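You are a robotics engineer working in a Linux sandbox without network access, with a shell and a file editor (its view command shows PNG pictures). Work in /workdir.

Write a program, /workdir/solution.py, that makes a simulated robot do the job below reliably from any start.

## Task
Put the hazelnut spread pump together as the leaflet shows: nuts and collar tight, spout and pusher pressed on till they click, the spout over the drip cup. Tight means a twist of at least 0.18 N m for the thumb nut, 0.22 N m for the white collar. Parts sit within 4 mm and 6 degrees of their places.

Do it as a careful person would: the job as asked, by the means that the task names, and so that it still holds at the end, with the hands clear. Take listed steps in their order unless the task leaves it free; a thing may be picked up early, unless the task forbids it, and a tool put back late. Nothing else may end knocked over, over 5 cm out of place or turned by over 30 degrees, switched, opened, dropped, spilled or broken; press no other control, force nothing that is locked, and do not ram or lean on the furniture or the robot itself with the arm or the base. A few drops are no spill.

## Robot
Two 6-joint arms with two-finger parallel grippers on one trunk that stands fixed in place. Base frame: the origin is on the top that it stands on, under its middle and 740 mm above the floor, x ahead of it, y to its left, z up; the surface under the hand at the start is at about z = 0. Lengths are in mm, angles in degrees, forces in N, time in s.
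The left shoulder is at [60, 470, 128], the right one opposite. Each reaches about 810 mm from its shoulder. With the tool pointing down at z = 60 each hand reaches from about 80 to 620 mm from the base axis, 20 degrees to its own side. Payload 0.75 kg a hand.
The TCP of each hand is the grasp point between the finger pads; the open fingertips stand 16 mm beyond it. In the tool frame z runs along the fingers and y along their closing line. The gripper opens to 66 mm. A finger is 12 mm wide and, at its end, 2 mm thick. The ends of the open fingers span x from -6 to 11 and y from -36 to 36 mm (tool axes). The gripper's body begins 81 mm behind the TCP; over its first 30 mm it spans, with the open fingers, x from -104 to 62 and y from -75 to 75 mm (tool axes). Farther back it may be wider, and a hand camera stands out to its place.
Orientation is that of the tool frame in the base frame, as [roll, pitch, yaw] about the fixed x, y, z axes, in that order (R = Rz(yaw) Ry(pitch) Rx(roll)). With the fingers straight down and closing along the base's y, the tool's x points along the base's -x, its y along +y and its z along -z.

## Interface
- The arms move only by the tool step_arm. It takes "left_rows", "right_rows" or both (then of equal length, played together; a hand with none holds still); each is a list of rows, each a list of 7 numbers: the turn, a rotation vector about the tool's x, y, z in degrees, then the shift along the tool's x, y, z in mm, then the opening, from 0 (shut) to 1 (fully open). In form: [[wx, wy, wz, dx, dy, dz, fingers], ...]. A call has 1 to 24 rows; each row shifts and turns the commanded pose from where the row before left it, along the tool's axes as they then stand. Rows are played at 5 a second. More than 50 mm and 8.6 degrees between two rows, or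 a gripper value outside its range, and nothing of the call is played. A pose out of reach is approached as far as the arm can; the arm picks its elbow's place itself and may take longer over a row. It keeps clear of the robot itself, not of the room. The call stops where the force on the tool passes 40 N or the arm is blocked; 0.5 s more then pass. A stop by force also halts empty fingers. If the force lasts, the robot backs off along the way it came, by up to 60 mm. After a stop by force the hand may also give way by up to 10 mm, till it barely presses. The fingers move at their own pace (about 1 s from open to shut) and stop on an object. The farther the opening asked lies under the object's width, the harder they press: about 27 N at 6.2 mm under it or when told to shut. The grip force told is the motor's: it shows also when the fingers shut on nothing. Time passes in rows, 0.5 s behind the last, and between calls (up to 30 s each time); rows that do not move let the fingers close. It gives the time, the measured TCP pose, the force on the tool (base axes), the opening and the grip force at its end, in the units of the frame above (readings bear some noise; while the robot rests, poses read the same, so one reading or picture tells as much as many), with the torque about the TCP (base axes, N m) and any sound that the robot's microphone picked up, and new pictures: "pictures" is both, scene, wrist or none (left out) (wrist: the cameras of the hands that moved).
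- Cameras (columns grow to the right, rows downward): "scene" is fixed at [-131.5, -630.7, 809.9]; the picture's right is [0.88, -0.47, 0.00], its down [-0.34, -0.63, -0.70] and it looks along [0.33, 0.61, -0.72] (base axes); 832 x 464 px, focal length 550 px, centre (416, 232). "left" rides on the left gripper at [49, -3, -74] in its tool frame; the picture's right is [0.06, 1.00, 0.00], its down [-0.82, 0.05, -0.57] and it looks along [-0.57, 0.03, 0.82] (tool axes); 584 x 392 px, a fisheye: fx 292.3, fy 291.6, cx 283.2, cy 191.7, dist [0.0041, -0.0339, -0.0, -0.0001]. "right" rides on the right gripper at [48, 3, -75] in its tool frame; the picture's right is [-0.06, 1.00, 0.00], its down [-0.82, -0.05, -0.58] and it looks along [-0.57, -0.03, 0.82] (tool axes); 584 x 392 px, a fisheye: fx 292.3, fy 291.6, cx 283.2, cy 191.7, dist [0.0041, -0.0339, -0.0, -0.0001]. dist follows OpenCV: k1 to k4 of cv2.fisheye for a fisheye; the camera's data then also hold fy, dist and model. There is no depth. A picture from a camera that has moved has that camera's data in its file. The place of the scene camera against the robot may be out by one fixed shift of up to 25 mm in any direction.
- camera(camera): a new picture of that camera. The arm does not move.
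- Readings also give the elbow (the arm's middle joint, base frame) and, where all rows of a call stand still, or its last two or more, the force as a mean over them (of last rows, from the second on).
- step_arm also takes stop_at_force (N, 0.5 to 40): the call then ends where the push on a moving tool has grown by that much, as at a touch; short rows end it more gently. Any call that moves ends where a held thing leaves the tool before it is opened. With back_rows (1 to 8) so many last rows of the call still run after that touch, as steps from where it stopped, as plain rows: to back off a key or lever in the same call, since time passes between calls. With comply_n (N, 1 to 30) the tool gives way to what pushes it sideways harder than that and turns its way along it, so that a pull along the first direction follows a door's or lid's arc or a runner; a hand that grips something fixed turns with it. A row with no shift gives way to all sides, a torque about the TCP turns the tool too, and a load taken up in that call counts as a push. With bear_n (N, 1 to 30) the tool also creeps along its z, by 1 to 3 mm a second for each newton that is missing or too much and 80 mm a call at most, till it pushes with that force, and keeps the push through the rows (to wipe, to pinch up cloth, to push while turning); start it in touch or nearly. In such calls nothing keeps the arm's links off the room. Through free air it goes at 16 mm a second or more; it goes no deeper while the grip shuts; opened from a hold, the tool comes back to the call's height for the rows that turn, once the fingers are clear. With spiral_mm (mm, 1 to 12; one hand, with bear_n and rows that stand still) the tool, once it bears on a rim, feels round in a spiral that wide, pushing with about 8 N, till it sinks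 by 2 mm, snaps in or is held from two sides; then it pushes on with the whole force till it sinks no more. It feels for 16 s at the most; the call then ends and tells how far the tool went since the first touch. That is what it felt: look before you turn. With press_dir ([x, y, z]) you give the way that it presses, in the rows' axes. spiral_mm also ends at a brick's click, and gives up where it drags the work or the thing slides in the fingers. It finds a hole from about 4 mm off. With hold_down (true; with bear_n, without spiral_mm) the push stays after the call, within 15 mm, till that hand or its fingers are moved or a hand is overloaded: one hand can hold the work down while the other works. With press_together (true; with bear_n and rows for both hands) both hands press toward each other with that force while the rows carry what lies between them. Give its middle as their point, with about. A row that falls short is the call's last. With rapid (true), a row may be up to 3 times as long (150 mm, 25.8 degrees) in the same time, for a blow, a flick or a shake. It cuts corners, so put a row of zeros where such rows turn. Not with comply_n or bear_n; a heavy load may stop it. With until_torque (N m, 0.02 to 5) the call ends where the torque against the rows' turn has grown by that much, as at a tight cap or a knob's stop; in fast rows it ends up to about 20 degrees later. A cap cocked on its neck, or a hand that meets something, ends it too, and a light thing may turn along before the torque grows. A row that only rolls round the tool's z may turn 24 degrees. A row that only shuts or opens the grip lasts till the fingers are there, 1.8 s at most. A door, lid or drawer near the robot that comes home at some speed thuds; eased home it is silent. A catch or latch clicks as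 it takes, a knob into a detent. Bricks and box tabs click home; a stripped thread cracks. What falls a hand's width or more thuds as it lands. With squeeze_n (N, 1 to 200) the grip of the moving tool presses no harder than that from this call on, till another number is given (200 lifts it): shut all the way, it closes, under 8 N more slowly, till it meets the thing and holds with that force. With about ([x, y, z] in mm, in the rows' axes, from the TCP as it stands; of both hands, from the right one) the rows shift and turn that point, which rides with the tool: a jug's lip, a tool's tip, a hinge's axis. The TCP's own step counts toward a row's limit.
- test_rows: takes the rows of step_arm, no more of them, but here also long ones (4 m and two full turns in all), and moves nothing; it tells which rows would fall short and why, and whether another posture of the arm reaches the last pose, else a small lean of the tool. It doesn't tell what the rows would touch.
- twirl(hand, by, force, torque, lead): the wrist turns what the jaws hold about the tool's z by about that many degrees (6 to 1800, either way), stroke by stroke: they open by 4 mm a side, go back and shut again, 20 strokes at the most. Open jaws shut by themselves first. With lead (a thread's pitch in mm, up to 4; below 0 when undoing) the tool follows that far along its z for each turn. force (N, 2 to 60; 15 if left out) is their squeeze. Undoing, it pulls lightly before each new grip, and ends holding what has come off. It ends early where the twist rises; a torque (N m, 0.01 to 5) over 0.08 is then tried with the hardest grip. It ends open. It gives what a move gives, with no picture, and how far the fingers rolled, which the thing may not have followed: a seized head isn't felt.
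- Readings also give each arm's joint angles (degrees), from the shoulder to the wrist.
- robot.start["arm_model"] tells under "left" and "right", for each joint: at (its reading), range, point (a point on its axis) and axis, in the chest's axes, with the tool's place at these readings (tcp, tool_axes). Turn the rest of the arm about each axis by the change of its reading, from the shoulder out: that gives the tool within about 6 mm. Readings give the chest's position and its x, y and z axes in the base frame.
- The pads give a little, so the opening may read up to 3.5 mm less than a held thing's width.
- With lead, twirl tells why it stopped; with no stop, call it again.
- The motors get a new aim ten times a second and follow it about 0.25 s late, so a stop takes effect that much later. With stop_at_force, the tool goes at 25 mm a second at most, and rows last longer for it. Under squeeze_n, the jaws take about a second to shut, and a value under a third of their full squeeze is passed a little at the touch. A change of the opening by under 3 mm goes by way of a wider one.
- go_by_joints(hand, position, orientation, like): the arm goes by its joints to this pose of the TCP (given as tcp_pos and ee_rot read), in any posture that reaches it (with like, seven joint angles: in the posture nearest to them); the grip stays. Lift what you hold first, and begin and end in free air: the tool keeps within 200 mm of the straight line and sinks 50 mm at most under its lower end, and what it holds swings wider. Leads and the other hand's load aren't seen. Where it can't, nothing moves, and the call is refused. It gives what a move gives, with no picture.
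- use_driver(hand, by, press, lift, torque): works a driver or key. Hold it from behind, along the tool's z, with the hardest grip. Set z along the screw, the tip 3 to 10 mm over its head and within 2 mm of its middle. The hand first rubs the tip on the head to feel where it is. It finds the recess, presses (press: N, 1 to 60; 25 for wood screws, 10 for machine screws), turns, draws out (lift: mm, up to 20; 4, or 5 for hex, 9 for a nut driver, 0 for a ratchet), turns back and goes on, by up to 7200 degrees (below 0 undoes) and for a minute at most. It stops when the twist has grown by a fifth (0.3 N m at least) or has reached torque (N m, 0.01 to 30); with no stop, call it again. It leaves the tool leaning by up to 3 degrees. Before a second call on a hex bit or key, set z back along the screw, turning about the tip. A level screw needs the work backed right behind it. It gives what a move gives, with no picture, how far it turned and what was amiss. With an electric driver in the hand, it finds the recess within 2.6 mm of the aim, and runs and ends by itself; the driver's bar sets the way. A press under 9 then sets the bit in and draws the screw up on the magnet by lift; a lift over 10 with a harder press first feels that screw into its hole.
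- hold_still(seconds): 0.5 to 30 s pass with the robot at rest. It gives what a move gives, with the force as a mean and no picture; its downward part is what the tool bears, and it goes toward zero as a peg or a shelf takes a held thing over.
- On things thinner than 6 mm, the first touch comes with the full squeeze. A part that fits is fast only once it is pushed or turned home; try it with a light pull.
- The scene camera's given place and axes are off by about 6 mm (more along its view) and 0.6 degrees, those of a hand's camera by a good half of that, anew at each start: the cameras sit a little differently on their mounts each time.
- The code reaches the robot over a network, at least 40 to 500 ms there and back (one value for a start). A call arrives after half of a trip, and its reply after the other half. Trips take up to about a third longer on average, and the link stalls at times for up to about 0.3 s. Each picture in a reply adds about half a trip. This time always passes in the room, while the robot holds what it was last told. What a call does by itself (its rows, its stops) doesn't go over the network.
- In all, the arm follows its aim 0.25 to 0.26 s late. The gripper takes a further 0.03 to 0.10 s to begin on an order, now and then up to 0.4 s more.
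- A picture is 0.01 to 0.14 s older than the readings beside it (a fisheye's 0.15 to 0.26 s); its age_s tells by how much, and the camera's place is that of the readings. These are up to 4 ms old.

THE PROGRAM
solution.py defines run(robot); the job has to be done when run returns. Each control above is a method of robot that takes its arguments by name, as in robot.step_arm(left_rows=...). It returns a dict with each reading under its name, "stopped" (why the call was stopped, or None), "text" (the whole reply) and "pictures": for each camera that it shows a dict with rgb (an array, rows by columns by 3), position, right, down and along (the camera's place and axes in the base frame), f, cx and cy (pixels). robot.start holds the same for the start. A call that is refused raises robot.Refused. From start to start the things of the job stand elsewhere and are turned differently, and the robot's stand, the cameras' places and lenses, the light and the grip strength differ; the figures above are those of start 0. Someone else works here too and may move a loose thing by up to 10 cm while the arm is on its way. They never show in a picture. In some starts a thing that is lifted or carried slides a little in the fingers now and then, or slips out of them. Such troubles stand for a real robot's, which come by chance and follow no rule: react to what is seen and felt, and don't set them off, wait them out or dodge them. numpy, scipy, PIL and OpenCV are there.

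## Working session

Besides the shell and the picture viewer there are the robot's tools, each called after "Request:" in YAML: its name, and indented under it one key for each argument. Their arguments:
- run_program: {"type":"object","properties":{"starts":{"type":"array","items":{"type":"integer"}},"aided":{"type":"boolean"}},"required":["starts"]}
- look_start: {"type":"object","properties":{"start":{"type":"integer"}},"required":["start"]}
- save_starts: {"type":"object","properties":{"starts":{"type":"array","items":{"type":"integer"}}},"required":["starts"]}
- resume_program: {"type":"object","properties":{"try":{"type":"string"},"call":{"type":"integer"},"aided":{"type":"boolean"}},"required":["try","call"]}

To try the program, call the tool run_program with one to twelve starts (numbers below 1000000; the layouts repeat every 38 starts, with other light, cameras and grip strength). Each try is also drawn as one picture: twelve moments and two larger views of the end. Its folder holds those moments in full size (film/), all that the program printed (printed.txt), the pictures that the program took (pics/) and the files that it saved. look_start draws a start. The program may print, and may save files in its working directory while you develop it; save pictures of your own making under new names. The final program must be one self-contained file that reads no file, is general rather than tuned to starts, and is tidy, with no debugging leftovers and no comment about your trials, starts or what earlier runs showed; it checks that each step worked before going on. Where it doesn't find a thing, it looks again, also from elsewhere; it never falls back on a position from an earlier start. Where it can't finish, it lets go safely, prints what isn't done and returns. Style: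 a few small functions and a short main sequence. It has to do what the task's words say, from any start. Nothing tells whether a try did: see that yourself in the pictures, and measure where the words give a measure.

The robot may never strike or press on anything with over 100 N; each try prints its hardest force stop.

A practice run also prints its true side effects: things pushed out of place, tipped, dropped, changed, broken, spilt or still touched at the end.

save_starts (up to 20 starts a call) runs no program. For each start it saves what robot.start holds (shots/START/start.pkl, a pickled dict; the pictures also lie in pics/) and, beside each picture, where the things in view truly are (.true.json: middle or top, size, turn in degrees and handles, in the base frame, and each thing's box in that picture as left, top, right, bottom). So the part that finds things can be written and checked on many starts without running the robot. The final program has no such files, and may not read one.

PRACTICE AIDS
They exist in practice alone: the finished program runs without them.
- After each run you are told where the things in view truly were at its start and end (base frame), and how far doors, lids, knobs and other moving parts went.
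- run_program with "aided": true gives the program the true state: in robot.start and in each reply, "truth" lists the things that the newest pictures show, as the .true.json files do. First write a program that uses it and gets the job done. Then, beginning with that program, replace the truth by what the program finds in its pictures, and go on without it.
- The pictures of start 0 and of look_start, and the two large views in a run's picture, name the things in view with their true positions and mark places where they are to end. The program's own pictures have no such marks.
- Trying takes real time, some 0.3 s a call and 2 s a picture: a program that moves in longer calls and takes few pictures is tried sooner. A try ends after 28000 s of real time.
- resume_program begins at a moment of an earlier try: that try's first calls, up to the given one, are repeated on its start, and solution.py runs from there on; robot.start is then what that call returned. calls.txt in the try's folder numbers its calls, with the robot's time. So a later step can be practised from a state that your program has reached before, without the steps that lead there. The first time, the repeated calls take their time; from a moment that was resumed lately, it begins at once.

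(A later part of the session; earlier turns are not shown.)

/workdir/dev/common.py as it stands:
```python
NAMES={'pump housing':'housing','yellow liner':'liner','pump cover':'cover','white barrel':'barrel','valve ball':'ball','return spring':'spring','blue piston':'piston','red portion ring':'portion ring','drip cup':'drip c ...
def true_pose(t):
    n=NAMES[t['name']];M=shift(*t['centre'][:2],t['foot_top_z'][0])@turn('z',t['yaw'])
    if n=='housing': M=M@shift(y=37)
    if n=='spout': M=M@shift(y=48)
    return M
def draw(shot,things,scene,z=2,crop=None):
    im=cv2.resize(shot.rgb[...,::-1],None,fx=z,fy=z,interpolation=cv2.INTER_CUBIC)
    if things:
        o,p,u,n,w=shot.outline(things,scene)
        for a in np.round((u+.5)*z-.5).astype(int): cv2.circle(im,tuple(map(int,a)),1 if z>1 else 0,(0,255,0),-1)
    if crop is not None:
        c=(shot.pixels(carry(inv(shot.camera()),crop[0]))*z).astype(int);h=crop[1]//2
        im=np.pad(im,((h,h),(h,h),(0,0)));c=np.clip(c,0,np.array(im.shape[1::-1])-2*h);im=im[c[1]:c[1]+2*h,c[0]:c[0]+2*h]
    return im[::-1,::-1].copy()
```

```bash
cd /workdir; cat src/c_camera.py src/d_finding.py
```

```text
# ---------------------------------------------------------------- pictures

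FINGER_OUTLINE = np.array([(-28, 7, -56), (-2.4, -0.1, 15.7), (7.5, -0.1, 15.7), (7.5, 1.3, 15.7),
                           (19.5, 22, -38), (25.5, 25, -44), (25.5, 120, -44)])
FINGER_EDGES = np.array([[(7.5, -0.1, 15.7), (-2.4, -0.1, 15.7)], [(-2.4, -0.1, 15.7), (-17.6, 4.15, -26.7)],
                         [(7.5, 1.28, 15.7), (12.9, 13.6, -11.7)]])


COLOURS = {"table": [(0, 0, 0), (0.02, 0, 0.04), (-0.01, 0, -0.04)], "light": [(0.12, -0.1, 0.03), (0.1, -0.08, -0.005)],
           "dark": [(0.12, -0.08, -0.06), (0.06, -0.02, -0.12)], "yellow": [(0.22, -0.45, -0.02), (0.45, -1.1, 0)],
           "red": [(0.55, -0.08, -0.03), (1, -0.15, -0.06)], "brown": [(0.4, -0.28, -0.04)], "blue": [(-0.2, 0.35, -0.04)]}


def lookup(image, pixels):
    flat = pixels.reshape(-1, 2).astype(np.float32)
    padded = np.resize(flat, (len(flat) // 1000 + 1, 1000, 2))
    values = cv2.remap(image, padded, None, cv2.INTER_LINEAR)
    return values.reshape(-1, *image.shape[2:])[:len(flat)].reshape(pixels.shape[:-1] + image.shape[2:])


def slopes(rgb, blur):
    lab = cv2.GaussianBlur(cv2.cvtColor(rgb.astype(np.float32) / 255, cv2.COLOR_RGB2Lab), (0, 0), blur)
    dx, dy = (cv2.Sobel(lab, cv2.CV_32F, i, 1 - i) / 8 for i in (1, 0))
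    return np.dstack([(dx * dx).sum(2), (dy * dy).sum(2), 2 * (dx * dy).sum(2)])


def contrast(slope, pixels, normals):
    """How much more the colour changes across an edge than along it."""
    xx, yy, xy = np.moveaxis(lookup(slope, pixels), -1, 0)
    nx, ny = normals[..., 0], normals[..., 1]
    across = np.maximum(xx * nx * nx + yy * ny * ny + xy * nx * ny, 0)
    return np.maximum(np.sqrt(across) - np.sqrt(np.maximum(xx + yy - across, 0)), 0)


def nearest_edges(slope, pixels, normals, spread):
    """The way from each pixel to the likeliest edge along its normal, and that edge's weight."""
    way = np.arange(-3 * spread, 3 * spread + 0.01, 0.5 if spread > 1 else 0.25)
    sharp = contrast(slope, pixels[:, None] + way[:, None] * normals[:, None], normals[:, None])
    merit = sharp / (sharp + 6) * np.exp(-(way / spread) ** 2 / 4)
    merit[:, 1:-1] *= (sharp[:, 1:-1] >= sharp[:, :-2]) & (sharp[:, 1:-1] >= sharp[:, 2:])
    merit[:, [0, -1]] = 0
    best = merit.argmax(1)
    near = sharp**4 * (abs(way - way[best, None]) < 1.3) + 1e-12
    peak = sharp[np.arange(len(best)), best] * (best > 0)
    return (near * way).sum(1) / near.sum(1), (peak / (peak + 2)) ** 2


class Shot:
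    """A hand camera's picture with the arm's state when it was taken."""

    def __init__(self, arm, picture):
        self.arm, self.joints, self.gap, self.rgb = arm, arm.joints(), arm.gap(), picture["rgb"]
        self.focal, self.centre = np.array([picture["f"], picture["fy"]]), np.array([picture["cx"], picture["cy"]])
        self.lens = [*picture["dist"][::-1], 1]
        self.fine, self.coarse, self.error = slopes(self.rgb, 0.6), slopes(self.rgb, 1.5), np.eye(4)
        self.mask_fingers()

    def camera(self):
        return self.error @ self.arm.tool(self.joints) @ self.arm.mount()

    def pixels(self, points):
        """Where points, given in the camera's frame, show."""
        off = np.hypot(points[..., 0], points[..., 1]) + 1e-9
        angle = np.minimum(np.arctan2(off, points[..., 2]), 1.5)
        return points[..., :2] * (angle * np.polyval(self.lens, angle**2) / off)[..., None] * self.focal + self.centre

    def rays(self, pixels):
        flat = (pixels - self.centre) / self.focal
        angle = seen = norm(flat, axis=-1, keepdims=True)
        for _ in range(6):
            angle = seen / np.polyval(self.lens, angle**2)
        return np.concatenate([unit(flat) * np.sin(angle), np.cos(angle)], -1)

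    def edge_pixels(self, points, tangents):
        """Pixels of edge points, the edges' normals there and the length that each point stands for."""
        pixels = self.pixels(points)
        along = (self.pixels(points + 0.01 * tangents) - pixels) * 100
        return pixels, unit(along)[..., ::-1] * (-1, 1), norm(along, axis=-1)

    def outline(self, things, scene):
        """The points of these things' edges that show: owners, points (camera's frame), pixels, normals, weights."""
        camera = self.camera()
        edges = [thing.edges(camera[:3, 3]) for thing in things]
        owners, edges = np.repeat(np.arange(len(things)), [len(e) for e in edges]), np.vstack(edges)
        points = carry(inv(camera), edges[:, :3])
        pixels, normals, lengths = self.edge_pixels(points, edges[:, 3:] @ camera[:3, :3])
        shows = (lookup(self.clear, pixels) > 0.9) & (points[:, 2] > 20)
        for thing in scene:
            shows[shows] = ~thing.hides(camera[:3, 3], edges[shows, :3])
        return owners[shows], points[shows], pixels[shows], normals[shows], np.minimum(lengths[shows] / 3, 2)

    def tints(self):
        """Red and blue against green, and the brightness, as logarithms."""
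        red, green, blue = np.log(cv2.GaussianBlur(self.rgb, (0, 0), 0.7) + np.float32(4)).transpose(2, 0, 1)
        return np.dstack([red - green, blue - green, 0.08 * green])

    def colours(self):
        """For each pixel, which of the COLOURS it has, counting from 1; 0 where the fingers hide it."""
        usual = np.float32([t for tints in COLOURS.values() for t in tints])
        numbers = np.repeat(np.arange(len(COLOURS)) + 1, [len(tints) for tints in COLOURS.values()])
        likeness = (self.tints() - self.arm.table_tint) @ usual.T - (usual**2).sum(1) / 2
        return (numbers[likeness.argmax(2)] * self.clear).astype(np.uint8)

    def mask_fingers(self):
        rows, columns = np.indices(self.rgb.shape[:2])
        hidden = (np.hypot(columns - self.centre[0], rows - self.centre[1]) > 1.04 * self.focal[0]).astype(np.uint8)
        for side in (1, -1):
            corners = (FINGER_OUTLINE + (0, self.gap / 2, 0)) * (1, side, 1)
            outline = self.pixels(carry(inv(self.arm.mount()), np.vstack(np.linspace(corners[:-1], corners[1:], 12, axis=1))))
            cv2.fillPoly(hidden, [np.vstack([outline, (outline[-1, 0], 900), (outline[0, 0], 900)]).round().astype(np.int32)], 1)
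        hidden[[0, -1]] = hidden[:, [0, -1]] = 1
        self.clear = (cv2.dilate(hidden, np.ones((5, 5))) == 0).astype(np.float32)


def sight_camera(arm, shots):
    """Finds the camera's place on the gripper from the edges of the fingers."""
    shot, ends = shots[0], FINGER_EDGES + (0, np.median([s.gap for s in shots]) / 2, 0)
    ends = np.vstack([ends, ends * (1, -1, 1)])
    counts = (8, 30, 30) * 2
    points = np.vstack([a + np.outer(np.linspace(0.1, 0.9, n), b - a) for (a, b), n in zip(ends, counts)])
    tangents = np.repeat(ends[:, 1] - ends[:, 0], counts, 0)
    usual = np.median([s.rgb for s in shots], 0)
    fine, coarse = slopes(usual, 0.6), slopes(usual, 2)
    view = inv(arm.sighted)
    normals = shot.edge_pixels(carry(view, points), tangents @ view[:3, :3].T)[1]
    tries = np.array(grid([0], [0], [0], *[np.arange(-15, 15.1, 1.25)] * 3)).T
    merit = contrast(coarse, shot.pixels(carry(view @ as_pose(tries), points)), normals)
    steps = tries[np.sqrt(merit).sum(1).argmax()]
    for spread in (3, 2, 1, 1):
        def place(x):
            return shot.pixels(carry(view @ as_pose(x), points))
        way, weight = nearest_edges(fine, place(steps), normals, spread)
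        edges = place(steps) + way[:, None] * normals
        steps = least_squares(lambda x: np.r_[((place(x) - edges) * normals).sum(1) * weight, 2 * x[:3]],
                              steps, loss="cauchy", f_scale=0.4 * spread).x
    arm.sighted = inv(as_pose(steps)) @ arm.sighted
    for shot in shots:
        shot.mask_fingers()


def table_tint(shots):
    """The commonest tint of what lies between the arms."""
    tints = []
    for shot in shots:
        pixels = shot.pixels(carry(inv(shot.camera()), np.c_[(*grid(range(50, 500, 15), range(-450, 451, 15), [0]),)]))
        tints.append(lookup(shot.tints(), pixels)[lookup(shot.clear, pixels) > 0.9])
    return np.median(np.vstack(tints), 0)


ERROR_SPREAD = np.array([1, 0.5, 0.5, 2.5, 2.5, 2.5, 5, 5, 1, 0.3, 0.3, 0.3])


def shared_features(shots):
    """Pairs of pictures and the rays, in their cameras' frames, to spots that both show."""
    sift, found, pairs = cv2.SIFT_create(contrastThreshold=0.02), [], []
    for shot in shots:
        mask = cv2.erode(shot.clear.astype(np.uint8), np.ones((11, 11)))
        spots, looks = sift.detectAndCompute(cv2.cvtColor(shot.rgb, cv2.COLOR_RGB2GRAY), mask)
        found.append((shot.rays(np.array([s.pt for s in spots]).reshape(-1, 2) - 0.25), looks))
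    for (i, (rays_i, looks_i)), (j, (rays_j, looks_j)) in itertools.combinations(enumerate(found), 2):
        if min(len(rays_i), len(rays_j)) > 1:
            pairs += [(i, j, rays_i[a.queryIdx], rays_j[a.trainIdx])
                      for a, b in cv2.BFMatcher().knnMatch(looks_i, looks_j, 2) if a.distance < 0.7 * b.distance]
    return [np.array(column) for column in zip(*pairs)]


def calibrate(arms, shots):
    """Finds the errors of the arms' readings: with them, the rays to each shared spot meet."""
    first, second, rays_a, rays_b = shared_features(shots)

    def misses(errors):
        for arm, own in zip(arms, errors.reshape(2, -1)):
            arm.errors = own
        cameras = np.array([shot.camera() for shot in shots])
        a, b = (np.einsum("nij,nj->ni", cameras[k, :3, :3], rays) for k, rays in ((first, rays_a), (second, rays_b)))
        base = cameras[second, :3, 3] - cameras[first, :3, 3]
        a_side, b_side = np.cross(a, base), np.cross(b, base)
        return 290 * (a_side * b).sum(1) / np.sqrt((a_side**2 + b_side**2).sum(1) + 1)

    errors, prior = np.zeros(24), np.diag(np.tile(ERROR_SPREAD, 2) ** -2.0) * 10
    for spread in np.repeat([16, 8, 4, 2, 1.2], 3):
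        miss = misses(errors)
        slope = np.array([misses(errors + e) - miss for e in np.eye(24) * 0.01]) * 100
        weighted = slope / (1 + (miss / spread) ** 2) ** 2 / spread**2
        errors = errors - np.linalg.solve(weighted @ slope.T + prior, weighted @ miss + prior @ errors)
    return np.mean(abs(misses(errors)) < 1.5)
# ---------------------------------------------------------------- measuring and finding

ON_TABLE = (0.01, 0.01, 30, 30, 30, 0.01)
CAMERA_SLACK = (0.15, 0.15, 0.15, 0.5, 0.5, 0.5)
RIGID = (0.001,) * 6
CELL, LEVELS = 4, (4, 12, 22, 45, 75, 105, 180)
TILTS = {"barrel": (0, 87.4), "spring": (0, 90), "piston": (0, 94.8), "thumb nut": (0, 90), "portion ring": (0, 90)}


def edge_terms(shot, things, scene, pivots, moved, spread):
    """How far the edges in a shot lie from those of the things, and how that changes with steps about the pivots."""
    owners, points, pixels, normals, weights = shot.outline(things, scene)
    way, sharp = nearest_edges(shot.fine, pixels, normals, spread)
    slope = ((shot.pixels(points + 0.01 * np.eye(3)[:, None]) - pixels) * normals).sum(2).T * 100
    columns = []
    for back, signs in zip([*inv(pivots) @ shot.camera(), np.eye(4)], moved + [[-1] * len(things)]):
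        along = slope @ back[:3, :3].T * np.array(signs)[owners, None]
        columns += [np.radians(np.cross(carry(back, points), along)), along]
    return np.hstack(columns), way, weights * sharp


def fit(shots, scene, loose, marks=(), slack=CAMERA_SLACK, passes=(4, 2.5, 1.5, 1, 1)):
    """Moves the loose things (thing, pivot, spread of its six steps) till their edges lie on those in the shots.

    Each camera may be off by its slack; the marks are things that stay put and so tell by how much.
    """
    movers, pivots, spreads = map(list, zip(*loose))
    things = [t for t in scene if t in marks or any(t.rides_on(m) for m in movers)]
    moved = [[t.rides_on(m) for t in things] for m in movers]
    starts, errors = [(m.place, m.place @ inv(m.pose)) for m in movers], [s.error for s in shots]
    frames = np.array(pivots + [s.camera() for s in shots])
    prior = np.diag(np.concatenate(spreads + list(np.broadcast_to(slack, (len(shots), 6)))) ** -2.0)
    steps, shared = np.zeros(len(prior)), 6 * len(movers)
    for spread in passes:
        terms, change = [edge_terms(shot, things, scene, pivots, moved, spread) for shot in shots], np.zeros(len(prior))
        for _ in range(3):
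            firmness, pull = prior.copy(), -prior @ steps
            for k, (slope, way, weights) in enumerate(terms):
                own = np.r_[:shared, shared + 6 * k + np.arange(6)]
                weighted = slope.T * weights / (1 + ((way - slope @ change[own]) / (0.5 * spread + 0.1)) ** 2) ** 2
                firmness[np.ix_(own, own)] += weighted @ slope
                pull[own] += weighted @ way
            change = np.linalg.solve(firmness, pull)
        steps += change
        moves = frames @ as_pose(steps.reshape(-1, 6)) @ inv(frames)
        for mover, (place, to_base), move in zip(movers, starts, moves):
            mover.place = to_base @ move @ inv(to_base) @ place
        for shot, error, move in zip(shots, errors, moves[len(movers):]):
            shot.error = move @ error
    return np.sqrt(np.diag(inv(firmness))).reshape(-1, 6)


def slide(thing, shots, scene, moves):
    """Moves the thing by that one of the moves which puts its edges on the most contrast."""
    merit = np.zeros(len(moves))
    for shot in shots:
        _, points, _, normals, weights = shot.outline([thing], scene)
        few = slice(None, None, 1 + len(points) // 150)
        pixels = shot.pixels(carry(inv(shot.camera()) @ moves @ shot.camera(), points[few]))
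        sharp = contrast(shot.coarse, pixels, normals[few])
        merit += (sharp / (sharp + 2) * lookup(shot.clear, pixels)) @ weights[few] * few.step
    thing.put(moves[merit.argmax()] @ thing.pose, thing.base)


def match(thing, shots, scene):
    """The share of the thing's edges that the shots show where they should be."""
    found, total = 0, 5
    for shot in shots:
        _, _, pixels, normals, weights = shot.outline([thing], scene)
        way, sharp = nearest_edges(shot.fine, pixels, normals, 1)
        found, total = found + (weights * np.sqrt(sharp) * np.exp(-way**2 / 2)).sum(), total + weights.sum()
    return found / total


def best_views(shots, point, count):
    """The shots that show a point from nearest."""
    def distance(shot):
        local = carry(inv(shot.camera()), point)
        return norm(local) + 500 * (1 - lookup(shot.clear, shot.pixels(local[None]))[0])
    return sorted(shots, key=distance)[:count]


class Plan:
    """How many of the shots show each colour at the spots of level planes over the table."""

    def __init__(self, shots, low=(-200, -720), high=(860, 720)):
        self.shots, self.shares = shots, {}
        self.spots = x, y = np.mgrid[low[0]:high[0]:CELL, low[1]:high[1]:CELL]
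        for level in LEVELS:
            spots, counts = np.float32(np.dstack([x, y, 0 * x + level, 0 * x + 1])), np.zeros((len(COLOURS) + 1, x.size))
            for shot in shots:
                points = cv2.transform(spots, inv(shot.camera())[:3])
                colours = cv2.remap(shot.colours, np.float32(shot.pixels(points)), None, cv2.INTER_NEAREST)
                counts[colours.ravel(), np.arange(x.size)] += (np.einsum("ijk,ijk->ij", points, points).ravel() / 300**2) ** -1.5
            self.shares[level] = dict(zip(COLOURS, np.float32(counts[1:] / (counts[1:].sum(0) + 0.02)).reshape(-1, *x.shape)))

    def table(self):
        """The table top, as a flat box."""
        bare = cv2.morphologyEx(np.uint8(self.shares[LEVELS[0]]["table"] > 0.6), cv2.MORPH_OPEN, np.ones((7, 7)))
        _, patches, sizes, _ = cv2.connectedComponentsWithStats(bare)
        middle, size, angle = cv2.minAreaRect(np.float32(self.spots[:, patches == 1 + sizes[1:, -1].argmax()].T))
        return Solid("table", (size[0] / 2, size[1] / 2), -5000, 5000, 0, shift(*middle) @ turn("z", angle))

    def likeness(self, thing, stride):
        """For each shift of the thing from the origin: how far it has its colours there, and table around it."""
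        reach = int(thing.radius / CELL / stride) + 4
        x, y = CELL * stride * np.mgrid[-reach:reach + 1, -reach:reach + 1]
        top, footprint, inside, around, areas = carry(thing.pose, thing.hull)[:, 2].max(), np.inf, [], [], []

        def mean(share, mask):
            return cv2.filter2D(share[::stride, ::stride], -1, np.float32(mask / mask.sum()), borderType=cv2.BORDER_CONSTANT)

        for level in [level for level in LEVELS if level < top + 1]:
            points, shares = np.dstack([x, y, 0 * x + level]), self.shares[level]
            distances = np.array([s.distance(carry(inv(thing.pose @ s.place), points)) for s in thing.solids])
            footprint = np.minimum(footprint, distances.min(0))
            for colour in {s.colour for s, d in zip(thing.solids, distances) if d.min() < stride}:
                cut = distances[[s.colour == colour for s in thing.solids]].min(0) < stride
                plain = colour in ("light", "dark")
                share = (0.5 * shares[colour] + 0.5 * (shares["light"] + shares["dark"])) if plain else shares[colour]
                inside.append(np.log(mean(share, cut) + 0.01))
                around.append(mean(shares["table"], abs(footprint - 9) < 5))
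                areas.append(cut.sum() * (1 if plain else 4))
        return np.exp(2 * np.average(inside, 0, areas)) * (np.average(around, 0, areas) + 0.05)

    def guesses(self, thing, tilt):
        """Poses of the thing at that tilt with their likeness, the likeliest first."""
        found, rest, stride = [], thing.resting(tilt), 1 + int(thing.radius / 90)
        for yaw in [0] if thing.round and not tilt else np.arange(0, 360, 7.5 if thing.radius > 50 else 15):
            thing.put(turn("z", yaw) @ rest)
            likeness = self.likeness(thing, stride)
            peaks = np.argwhere((likeness == cv2.dilate(likeness, np.ones((7, 7)))) & (likeness > 0.03))
            found += [(likeness[i, j], shift(*self.spots[:, i * stride, j * stride]) @ thing.pose) for i, j in peaks]
        return sorted(found, key=lambda guess: -guess[0])


def find(thing, plan, scene, table):
    """Puts the thing where colours and edges speak most for it; gives how well they do."""
    others, best = [t for t in scene if t is not thing], (0, thing.pose)
    for tilt in TILTS.get(thing.name, [0]):
        tried, first = [], 0
        for likeness, pose in plan.guesses(thing, tilt):
            hull = carry(pose, thing.hull[::7])
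            core = hull.mean(0) + (hull - hull.mean(0)) * np.resize([1, 0.1, 0.4, 0.7], len(hull))[:, None]
            if len(tried) > 5 or likeness < 0.45 * first:
                break
            if (any(norm(hull - h, axis=1).mean() < 0.3 * thing.radius + 8 for h in tried)
                    or np.mean(table.distance(carry(inv(table.place), hull)) > -12) > 0.35
                    or any(np.mean(t.distance(core) < 1) > 0.12 for t in others)):
                continue
            tried, first = tried + [hull], first or likeness
            thing.put(pose)
            shots = best_views(plan.shots, thing.centre(), 7)
            slide(thing, shots, others + [thing], shift(*grid(*[np.linspace(-1, 1, 15) * (8 + thing.radius / 6)] * 2)))
            fit(shots, others + [thing], [(thing, shift(*thing.centre()), ON_TABLE)], slack=RIGID, passes=(4, 2.5, 1.5))
            merit = match(thing, shots, others + [thing])
            LOG.append((thing.name, tilt, likeness, merit, thing.pose))
            best = max(best, (merit * likeness**0.5, thing.pose), key=lambda b: b[0])
        if best[0] > 0.33:
            break
    thing.put(best[1])
    return best[0]
```

```bash
cd /workdir; cat src/e_hand.py src/f_planning.py
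```

```text
# ---------------------------------------------------------------- moving a hand

WIDEST, FARTHEST, OVER_ALL = 66, 592, 165
REST = np.array([15.0, -25, 95, 5, 120, -45])
GRIP_POINT = shift(1.5, 0, 8)
BODY_BALLS = np.array([(0, y, -98, 26) for y in (-60, -30, 0, 30, 60)] + [(x, 0, -106, 28) for x in (-40, -62, -84)]
                      + [(48, 0, -86, 24), (0, 0, -135, 48), (0, 0, -185, 48)])


def raised(pose, height):
    return shift(z=height) @ pose


def blend(start, end, count):
    """Poses on the straight way from one pose to another."""
    share = np.arange(1, count + 1)[:, None] / count
    poses = start @ as_pose(share * as_steps(inv(start) @ end) * (1, 1, 1, 0, 0, 0))
    poses[:, :3, 3] += share * (end[:3, 3] - start[:3, 3])
    return poses


def rows_needed(start, end, pace):
    steps = as_steps(inv(start) @ end)
    return max(norm(steps[:3]) / 8, norm(steps[3:]) / pace)


def finger_balls(gap):
    """Balls (x, y, z and radius in the tool's frame) along the outer edges of the fingers."""
    back, across, side = grid([0, 9, 20, 33, 47, 60, 73], [0, 0.5, 1], [1, -1])
    x = (1 - across) * (-2.4 - 0.36 * back) + across * (7.5 + 0.28 * back)
    return np.c_[x, side * (gap / 2 + 1.3 + 0.43 * back), 15.7 - back, back / 9]


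class Hand(Arm):
    """An arm that moves, and makes up for the give of its joints."""

    def __init__(self, robot, name):
        super().__init__(name, robot.start)
        self.robot, self.opening, self.bias, self.load = robot, WIDEST, np.zeros(6), None
        self.take_up()

    @property
    def pose(self):
        return self.tool()

    def take_up(self):
        """Goes on from where the robot itself has left the arm."""
        self.goal, self.aim_known = self.joints(), False
        self.aim = links(self.side, self.goal + self.bias)[2]

    def fix_aim(self):
        """Gives the arm its commanded pose outright, as rows only change it. To be done in free air."""
        if not self.aim_known:
            angles = Rotation.from_matrix(self.aim[:3, :3]).as_euler("xyz", degrees=True)
            self.reply = self.robot.go_by_joints(hand=self.name, position=self.aim[:3, 3].tolist(), orientation=angles.tolist(),
                                                 like=self.reply[self.name + "_joint angles"])
            self.aim_known = True

    def play(self, path=(), still=2, **options):
        """Takes the joints along a path; tells whether it was played to its end."""
        rows = []
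        for self.goal in path:
            aim = links(self.side, self.goal + self.bias)[2]
            for pose in blend(self.aim, aim, int(rows_needed(self.aim, aim, 48) / 1.03) + 1):
                rows.append([*as_steps(inv(self.aim) @ pose).tolist(), self.opening / WIDEST])
                self.aim = pose
        rows += [[0, 0, 0, 0, 0, 0, self.opening / WIDEST]] * still
        for first in range(0, len(rows), 24):
            self.reply = self.robot.step_arm(**{self.name + "_rows": rows[first:first + 24]}, **options)
            if self.reply["stopped"]:
                note("STOPPED", self.reply["stopped"])  # dev
                self.take_up()
                return False
        return True

    def straight(self, start, end, pace=30):
        return self.solve(blend(start, end, int(rows_needed(start, end, pace)) + 1))[0]

    def move(self, pose, pace=30, **options):
        return self.play(self.straight(self.tool(self.goal), pose, pace), **options)

    def arc(self, start, end):
        """A path on which all joints turn evenly."""
        rough = self.tool(np.linspace(start, end, 9))
        count = max(sum(rows_needed(a, b, 40) for a, b in zip(rough, rough[1:])), abs(end - start).max() / 7)
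        return np.linspace(start, end, int(count * 1.1) + 2)[1:]

    def rise(self, pose, height):
        """A path straight up from a pose, drawn in toward the shoulder where it would be out of reach."""
        poses = raised(pose, np.linspace(0, height, int(height / 30) + 2))
        wrist = poses[:, :3, 3] - WRIST * poses[:, :3, 2] - self.shoulder
        inward = np.minimum(np.sqrt((FARTHEST + 3) ** 2 - wrist[:, 2] ** 2) / norm(wrist[:, :2], axis=1) - 1, 0)
        poses[:, :2, 3] += wrist[:, :2] * inward[:, None]
        return np.clip(self.solve(poses)[0], *(JOINT_RANGE + (2, -2)).T)

    def grip(self, opening, **options):
        self.opening = min(opening, WIDEST)
        self.play(still=1, **options)

    def nudge(self, pose, drop, gain=0.7, **options):
        """Goes to a pose's place and turn, but only so much down, and makes up for the joints' sideways error."""
        meant = self.tool(self.goal)
        self.bias -= gain * (self.joints() - self.solve(raised(meant, self.pose[2, 3] - meant[2, 3]))[0])
        self.bias = np.clip(self.bias, -3, 3)
        return self.move(raised(pose, meant[2, 3] - drop - pose[2, 3]), pace=4, **options)

    def settle(self, pose, tip, near=0.6):
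        """Comes down to a pose in steps, till the tip (a point in the tool's frame) is there."""
        for count in range(14):
            miss = carry(self.pose, tip) - carry(pose, tip)
            if norm(miss[:2]) < near * (1 + count / 12) and -3 < miss[2] < 1.2:
                break
            if not self.nudge(pose, max(0.6 * miss[2], miss[2] - 7), 0.7 if count else 0):
                raise Trouble("the hand has met something")
        note("settled", count, miss)  # dev

    def look(self):
        return Shot(self, self.robot.camera(camera=self.name)["pictures"][self.name])
# ---------------------------------------------------------------- planning

TURNS, LEANS = np.arange(0, 360, 15), np.array([0, 8, 16, 24, 32, 40, 48, 60, 75, 90, -8, -16, -24, -32, -40, -48])
WORK_RANGE = np.array([(-25, 125), (-60, 66), (6, 165), (-120, 120), (15, 122), (-171, 171)])
APPROACH_GAP, RELEASE_GAP = 18, 10
Grip = collections.namedtuple("Grip", "height width wall squeeze", defaults=(0, 200))
GRIPS = {"drip cup": Grip(12.5, 2, (26.5, 34)), "liner": Grip(79, 2, 47.8), "cover": Grip(17, 43), "thumb nut": Grip(12.5, 27),
         "barrel": Grip(118, 42), "ball": Grip(11, 16), "spring": Grip(60, 24), "piston": Grip(80, 12), "collar": Grip(18, 55),
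         "portion ring": Grip(12.5, 24), "spout": Grip(16, 27), "pusher": Grip(12.5, 40)}


def grips_of(part):
    """The tool's poses in a part's frame, by turn about the part's axis and by lean, and what speaks against each."""
    height, _, wall, _ = GRIPS[part.name]
    turns, leans, sides = np.meshgrid(TURNS, LEANS, [1, -1] if wall else [0], indexing="ij")
    off = np.resize(wall, 2)[turns // 90 % 2] * sides
    poses = turn("z", turns) @ shift(0, off, height + np.minimum(abs(leans), 40) / 20) @ turn("y", 180 - leans) @ inv(GRIP_POINT)
    cost = (leans / np.where(leans > 0, 24, 12)) ** 2 + np.where((turns % 90 > 0) & (not np.isscalar(wall)), np.inf, 0)
    for solid in part.solids:
        held = abs(solid.distance(carry(inv(solid.place), poses[0, 0, 0, :3] @ GRIP_POINT[:, 3]))) < GRIPS[part.name].width / 2 + 3
        balls = BODY_BALLS if held else np.vstack([BODY_BALLS, finger_balls(GRIPS[part.name].width + 4)])
        cost[(solid.distance(carry(inv(solid.place) @ poses, balls[:, :3])) < balls[:, 3]).any(-1)] = np.inf
    return poses.reshape(len(TURNS), -1, 4, 4), cost.reshape(len(TURNS), -1)


class Bench:
    """The robot's hands and all that is known of the table."""

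    def __init__(self, robot):
        self.robot, self.hands = robot, [Hand(robot, name) for name in SIDES]
        self.scene, self.table = [Thing("stand", np.eye(4))], None

    def named(self, name):
        return [thing for thing in self.scene if thing.name == name]

    def clearance(self, hand, joints, gap, apart=None, load=()):
        """How near the arm, with points of a load in the tool's frame, comes to anything at each of these joint angles."""
        elbow, wrist, tool = shift(*hand.errors[6:9]) @ np.array(links(hand.side, joints + hand.errors[:6]))
        balls = np.vstack([finger_balls(gap), BODY_BALLS] + [(*point, 3) for point in load])
        forearm = np.linspace(elbow[:, :3, 3], wrist[:, :3, 3], 6, axis=1)
        points, radii = np.hstack([carry(tool, balls[:, :3]), forearm]), np.r_[balls[:, 3], [45] * 6]
        walls = np.where(points[..., 0] > 100, 60 - self.table.distance(carry(inv(self.table.place), points)), 99)
        room = np.minimum(3 * points[..., 2] - 2 * radii, walls)
        for thing in self.scene:
            near = norm(points - thing.centre(), axis=-1) < thing.radius + 90
            if thing is not apart and near.any():
                room[near] = np.minimum(room[near], thing.distance(points[near]))
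        return (room - radii).min(1)

    def strain(self, hand, part, tools, lift, gap):
        """What speaks against each of these tool poses, to be reached from so much above; infinite where one won't do."""
        cost = np.where(abs(tools[..., 2, 1]) < 0.15, 0.0, np.inf)
        for height in (lift, lift / 2, 0):
            joints, reach = hand.solve(raised(tools, height))
            cost[((joints < WORK_RANGE[:, 0]) | (joints > WORK_RANGE[:, 1])).any(-1) | (reach > FARTHEST)] = np.inf
            left = np.isfinite(cost)
            if left.any():
                room = self.clearance(hand, joints[left], gap, part)
                cost[left] += (np.where(room < 0.5, np.inf, 3 / (1 + abs(room))) + (np.maximum(reach[left] - 555, 0) / 45) ** 2
                               + (joints[left, 3] / 120) ** 2 + (joints[left, 5] / 250) ** 2)
        return cost

    def choose_grip(self, part, start, end, lift):
        """The cost, hand, grip and end pose (of all that look alike) for taking a part from one pose to another."""
        grips, cost = grips_of(part)
        width, best = GRIPS[part.name].width, (np.inf, None, None, None)
        alike = range(len(TURNS)) if part.round else [0] if part.name == "spout" else [0, len(TURNS) // 2]
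        for hand in self.hands:
            taking = cost + self.strain(hand, part, start @ grips, 45, min(width + APPROACH_GAP, WIDEST))
            if np.isfinite(taking).any():
                leaving = self.strain(hand, part, end @ grips, lift, min(width + RELEASE_GAP, WIDEST))
                both = np.array([taking + np.roll(leaving, -k, 0) for k in alike])
                k, i, j = np.unravel_index(both.argmin(), both.shape)
                best = min(best, (both.min(), hand, grips[i, j], end @ turn("z", TURNS[alike[k]])), key=lambda b: b[0])
        return best

    def go_above(self, hand, pose):
        """Takes a hand up, over everything, and to above a pose."""
        start, load = hand.tool(hand.goal), carry(hand.load.place, hand.load.hull[::9]) if hand.load else np.zeros((0, 3))
        low = np.vstack([finger_balls(hand.gap())[:, :3], BODY_BALLS[:, :3] * 1.2, load])
        ways = []
        for height, tuck in itertools.product(OVER_ALL + np.arange(0, 161, 40), (0, 0.5, 1)):
            up, down = (hand.rise(p, max(height - carry(p, low)[:, 2].min(), 0)) for p in (start, pose))
            between = (up[-1] + down[-1]) / 2
            between += tuck * (REST - between) * (0, 1, 1, 0, 1, 0)
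            across = np.vstack([hand.arc(up[-1], between), hand.arc(between, down[-1])])
            ways.append((self.clearance(hand, np.vstack([up[-1:], across]), hand.gap(), hand.load, load).min(), up, across))
            if ways[-1][0] > 25:
                break
        room, up, across = max(ways, key=lambda way: way[0])
        note("go_above", hand.name, len(ways), room)  # dev
        if room < 3 or not hand.play(up, still=0):
            raise Trouble("there is no free way for the hand")
        hand.fix_aim()
        if not hand.play(across, still=3):
            raise Trouble("the hand has met something")

    def go_down(self, hand, pose):
        """Takes a hand from above a pose down to it."""
        if not hand.play(hand.rise(pose, max(hand.tool(hand.goal)[2, 3] - pose[2, 3], 0))[-2::-1], still=3):
            raise Trouble("the hand has met something")

    def park(self, hand):
        if abs(hand.goal - REST).max() > 3:
            self.go_above(hand, hand.tool(REST))
```

```bash
cd /workdir; cat src/g_looking.py src/h_handling.py solution.py dev/harness.py dev/notes.py
```

```text
# ---------------------------------------------------------------- keeping track of things

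SURVEY = np.array([REST, (20, -5, 75, -10, 90, -90), (25, 5, 65, -20, 120, -110), (45, -10, 80, -15, 100, -110),
                   (65, 5, 70, -30, 95, -110), (72, -10, 80, -20, 110, -55), (80, -20, 90, 0, 115, 20), (50, 5, 65, 20, 115, 40),
                   (15, 10, 60, 30, 120, 60), (30, -10, 85, 25, 115, 25), (40, -20, 90, 0, 110, -45), (20, -10, 80, 5, 120, -45),
                   (15, -20, 90, -5, 115, -20)])
EASIEST_FIRST = ["housing", "leaflet", "liner", "block", "cover", "barrel", "collar", "drip cup", "pusher", "portion ring",
                 "thumb nut", "thumb nut", "piston", "spout", "spring"]
BALL_REST = shift(93, 0, 27)
IN_HAND, IN_VIEW = (2, 5, 4, 3, 0.8, 3), (0.25, 0.25, 1, 3, 3, 1.5)


def look_over_table(bench):
    """Pictures of the whole table, by one hand after the other."""
    shots = []
    for hand in bench.hands:
        for joints in SURVEY:
            hand.play(hand.arc(hand.goal, joints), still=4)
            shots.append(hand.look())
        hand.play(hand.arc(hand.goal, REST))
    return shots


def survey(bench):
    """Calibrates the arms and finds all things."""
    for hand in bench.hands:
        hand.play(np.vstack([hand.arc(hand.goal, drawn_in := np.r_[hand.goal[0], REST[1:]]), hand.arc(drawn_in, REST)]))
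        hand.fix_aim()
    shots = look_over_table(bench)
    for hand in bench.hands:
        sight_camera(hand, [shot for shot in shots if shot.arm is hand])
    calibrate(bench.hands, shots)
    for hand in bench.hands:
        hand.table_tint = table_tint([shot for shot in shots if shot.arm is hand])
    plan = Plan(shots)
    bench.table = plan.table()
    for name in EASIEST_FIRST:
        thing = Thing(name)
        merit = find(thing, plan, bench.scene, bench.table)
        note(name, round(merit, 2), thing.pose[:3, 3], thing.pose[2, 2])  # dev
        bench.scene.append(thing)
    bench.scene.append(Thing("ball", bench.named("block")[0].pose @ BALL_REST))


def level(thing):
    """Puts a thing that stands upright flat on the table again."""
    thing.put(shift(*thing.pose[:2, 3]) @ turn("z", np.degrees(np.arctan2(thing.pose[1, 0], thing.pose[0, 0]))))


def measure_on_table(bench, thing, shot, reach=8):
    """Finds a thing anew close to where it was; tells how well it matches there."""
    slide(thing, [shot], bench.scene, shift(*grid(*[np.linspace(-reach, reach, 17)] * 2)))
    fit([shot], bench.scene, [(thing, shift(*thing.centre()), ON_TABLE)], slack=RIGID)
    return match(thing, [shot], bench.scene)


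def measure_load(bench, hand, shot):
    """Finds how the load sits in the fingers; tells how well it matches."""
    pivot = hand.pose @ GRIP_POINT
    steps = grid([0], np.arange(-6, 6.1, 2), [0], np.arange(-4, 4.1), [0], np.arange(-4, 8.1))
    slide(hand.load, [shot], bench.scene, pivot @ as_pose(np.transpose(steps)) @ inv(pivot))
    spread = fit([shot], bench.scene, [(hand.load, pivot, IN_HAND)], slack=RIGID)[0]
    note("load spread", spread)  # dev
    return match(hand.load, [shot], bench.scene)


def measure_pump(bench, shot):
    """Finds the pump as this shot has it, so that the arm's remaining errors drop out; tells how well it matches."""
    housing = bench.named("housing")[0]
    level(housing)
    spread = fit([shot], bench.scene, [(housing, housing.pose @ shift(z=100), IN_VIEW)], slack=RIGID, passes=(5, 3, 2, 1.5, 1, 1))[0]
    note("pump spread", spread)  # dev
    return match(housing, [shot], bench.scene)
# ---------------------------------------------------------------- handling parts

def moved_by(before, part):
    return norm(carry(before, part.hull) - carry(part.pose, part.hull), axis=1).max()


def take(bench, hand, part, grip):
    """Grips a part and lifts it."""
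    _, width, _, squeeze = GRIPS[part.name]
    hand.opening, tip = min(width + APPROACH_GAP, WIDEST), GRIP_POINT[:3, 3]
    bench.go_above(hand, raised(part.pose @ grip, 45))
    for height in (None, 45, 0):
        if height == 45:
            bench.go_down(hand, raised(part.pose @ grip, height))
        elif height == 0:
            hand.settle(raised(part.pose @ grip, 26), tip, near=1.5)
            hand.settle(part.pose @ grip, tip, near=1)
        before, shot = part.pose, hand.look()
        merit = measure_on_table(bench, part, shot)
        note("look", height, round(merit, 2), part.pose[:3, 3] - before[:3, 3], shot=shot, things=[part])  # dev
    hand.grip(0, squeeze_n=squeeze)
    hand.play()
    note("gap", hand.gap(), (inv(part.pose @ grip) @ hand.pose)[:3, 3])  # dev
    sideways = (inv(grip) @ inv(part.pose) @ hand.pose)[1, 3]
    part.put(shift(*hand.pose[:3, 1] * sideways) @ part.pose, hand)
    hand.load = part
    hand.move(raised(hand.tool(hand.goal), 55), pace=15, still=3)
    before, shot = part.place, hand.look()
    merit = measure_load(bench, hand, shot)
    note("load", round(merit, 2), as_steps(inv(GRIP_POINT) @ part.place @ inv(before) @ GRIP_POINT), shot=shot, things=[part])  # dev


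def hold_over(bench, hand, seat, height):
    """Brings the load to that height over its seat in the pump and lines it up by sight; gives the tool's pose at the seat."""
    part, housing = hand.load, bench.named("housing")[0]
    bench.go_above(hand, raised(housing.pose @ seat @ inv(part.place), height + 25))
    for above in (None, 25, 0):
        tool = housing.pose @ seat @ inv(part.place)
        if above:
            bench.go_down(hand, raised(tool, height + above))
        elif above == 0:
            hand.settle(raised(tool, height), part.place[:3, 3], near=1)
        before, stood, shot = part.place, housing.pose, hand.look()
        merits = measure_load(bench, hand, shot), measure_pump(bench, shot)
        note("over", above, np.round(merits, 2), "load", as_steps(inv(before) @ part.place), "pump", as_steps(inv(stood @ seat) @ housing.pose @ seat), shot=shot, things=[t for t in bench.scene if t.rides_on(housing)] + [part])  # dev
    return housing.pose @ seat @ inv(part.place)


def lower(hand, tool, entry, end):
    """Lowers the load from above the height where it enters to the end, as far as it goes; tells how far it is short."""
    tip = hand.load.place[:3, 3]
    hand.settle(raised(tool, entry + 2.5), tip)
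    lead = hand.pose[2, 3] - hand.tool(hand.goal)[2, 3]
    while True:
        height = hand.pose[2, 3] - tool[2, 3]
        held_up = hand.pose[2, 3] - hand.tool(hand.goal)[2, 3] - lead
        note("  lower", round(height, 1), round(held_up, 1), (carry(hand.pose, tip) - carry(tool, tip))[:2], hand.reply[hand.name + "_ft_force"], hand.gap())  # dev
        if held_up > 8 or (height < end + 1 and held_up > 3) or height < end - 2:
            return height - end
        hand.nudge(tool, 3 if height > entry - 8 else min(max(height - end - 3, 3), 12), gain=0.5 if height > entry else 0)


def let_go(bench, hand, base):
    part = hand.load
    part.put(part.pose, base)
    hand.load = None
    hand.grip(GRIPS[part.name].width + RELEASE_GAP, squeeze_n=200)
    hand.move(raised(hand.tool(hand.goal), 60), pace=12, still=3)
exec(open('/workdir/dev/harness.py').read())
def put(b,name,seat,entry,end=0,k=0):
    part=b.named(name)[k];H=b.named('housing')[0];t=time.time()
    cost,hand,grip,at=b.choose_grip(part,part.pose,raised(H.pose@seat,end),entry-end+30);seat=raised(inv(H.pose)@at,-end)
    note('==',name,cost,hand.name,hand.solve(part.pose@grip),hand.solve(at@grip),'lean',np.degrees(np.arcsin(-grip[2,0])),time.time()-t)
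    for h in b.hands:
        if h is not hand: b.park(h)
    take(b,hand,part,grip);tool=hold_over(b,hand,seat,entry+10);short=lower(hand,tool,entry,end);return hand,part,tool
def done(b,hand,part):
    let_go(b,hand,b.named('housing')[0]);note('left',shot=hand.look(),things=[part]);save(b,part.name.split()[-1]+'.pkl')
def run(robot):
    robot=Rec(robot);b=begin(robot)
    done(b,*put(b,'drip cup',shift(0,-102,7),2)[:2])
    done(b,*put(b,'liner',shift(0,0,13.5),69)[:2])
    done(b,*put(b,'cover',shift(0,0,107),20)[:2])
    hand,part,tool=put(b,'thumb nut',shift(72,0,113),14);note('on',shot=hand.look(),things=[part]);save(b,'nut_on.pkl')
"""Runs the src modules with logging (development only)."""
import sys,glob,pickle,time,os,traceback,hashlib
sys.path.insert(0,'/workdir/dev')
for f in sorted(glob.glob('/workdir/src/*.py')): exec(compile(open(f).read(),f,'exec'))
from lab import Log,load
exec(open('/workdir/dev/common.py').read())
np.set_printoptions(precision=1,suppress=True,linewidth=200)
LOG=[];DEV=dict(n=0,bench=None,calls=0,truth=[])
class Rec(Log):
    def __getattr__(s,n):
        g=Log.__getattr__(s,n)
        def f(**kw):
            r=g(**kw);DEV['calls']+=1
            if r.get('truth'): DEV['truth']=r['truth']
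            ex=[l for l in r['text'].split('\n') if l.startswith(('sound','heard')) or 'click' in l or 'thud' in l or 'crack' in l]
            if ex: print('   SOUND',DEV['calls'],ex)
            return r
        return f
def note(*a,shot=None,things=()):
    a=[round(float(x),2) if isinstance(x,(float,np.floating)) else x for x in a]
    if shot is not None:
        DEV['n']+=1;a=[f"<{DEV['n']}>"]+a;im=draw(shot,list(things),DEV['bench'].scene);cv2.imwrite(f"n{DEV['n']:03d}.jpg",im,[1,92])
        for t in things[-1:]: a.append(true_note(t))
    print(f"[{DEV['calls']}]",*a,flush=True)
def true_note(t):
    T=[x for x in DEV['truth'] if NAMES.get(x['name'])==t.name]
    if not T: return ''
    x=min(T,key=lambda x:norm(x['centre']-t.centre()));H=[h for h in DEV['truth'] if 'housing' in h['name']];B=DEV['bench'].named('housing')[0]
    if H and norm((t.centre()-B.pose[:3,3])[:2])<150 and (t.base is not None):
        Hp=true_pose(H[0]);return f"| rel: mine {carry(inv(B.pose),t.centre())} tilt {np.degrees(np.arccos(min(1,t.pose[2,2]))):.1f} true {carry(inv(Hp),x['centre'])} tilt {x['tilt']} yaw {(x['yaw']-H[0]['yaw']+180)%360-180} z {x['foot_top_z']}"
    return f"| mine-true {t.centre()-x['centre']} tilt {np.degrees(np.arccos(min(1,t.pose[2,2]))):.1f}/{x['tilt']}"
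def save(bench,name):
    r=bench.robot;bench.robot=None
    for h in bench.hands: h.robot=None;h.reply={k:v for k,v in h.reply.items() if k!='pictures'}
    idx={id(o):i for i,o in enumerate(bench.hands+bench.scene)}
    st=dict(calls=DEV['calls'],table=(bench.table.size,bench.table.place),hands=[{k:(idx.get(id(v)) if k=='load' else v) for k,v in h.__dict__.items()} for h in bench.hands],scene=[(t.name,idx.get(id(t.base)),t.place) for t in bench.scene])
    pickle.dump(st,open(name,'wb'));bench.robot=r
    for h in bench.hands: h.robot=r
    print('saved',name,'at call',DEV['calls'])
def restore(robot,name):
    st=pickle.load(open(name,'rb'));b=Bench.__new__(Bench);b.robot=robot;b.hands=[Hand.__new__(Hand) for _ in SIDES];b.scene=[Thing(n,p) for n,_,p in st['scene']];O=b.hands+b.scene
    for t,(_,i,_) in zip(b.scene,st['scene']): t.base=None if i is None else O[i]
    for h,d in zip(b.hands,st['hands']): h.__dict__.update(d);h.robot=robot;h.load=None if d['load'] is None else O[d['load']]
    b.table=Solid('table',st['table'][0],-5000,5000,0,st['table'][1]);DEV['bench']=b;DEV['calls']=st['calls'];return b
def begin(robot):
    """A bench at the start; the survey is taken from an earlier run of the same start where there is one."""
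    key='/workdir/dev/cache/'+hashlib.md5(str([np.round(robot.start['pictures'][h]['f'],2) for h in SIDES]).encode()).hexdigest()[:8]+'.pkl'
    if os.path.exists(key):
        b=restore(robot,key);DEV['calls']=0
        for h in b.hands:
            h.reply=robot.start;h.bias=np.zeros(6);h.take_up();d=np.r_[h.goal[0],REST[1:]];h.play(np.vstack([h.arc(h.goal,d),h.arc(d,REST)]));h.fix_aim()
    else:
        DEV['bench']=b=Bench(robot);survey(b);save(b,key);save(b,'survey.pkl')
    return b
import sys,cv2,numpy as np,glob
from mont import mont
ks=eval('list(np.r_['+sys.argv[2]+'])');ims=[];z=float(sys.argv[3]) if len(sys.argv)>3 else .75
for k in ks:
    im=cv2.imread(f'/workdir/runs/{sys.argv[1]}/n{k:03d}.jpg')
    if im is None: continue
    im=cv2.resize(im[120:,284:884],None,fx=z,fy=z,interpolation=cv2.INTER_AREA);cv2.putText(im,str(k),(5,22),0,.7,(0,255,255),2);ims.append(im)
cv2.imwrite('/tmp/a.png',mont(ims,min(len(ims),int(1850/(600*z)))))
```

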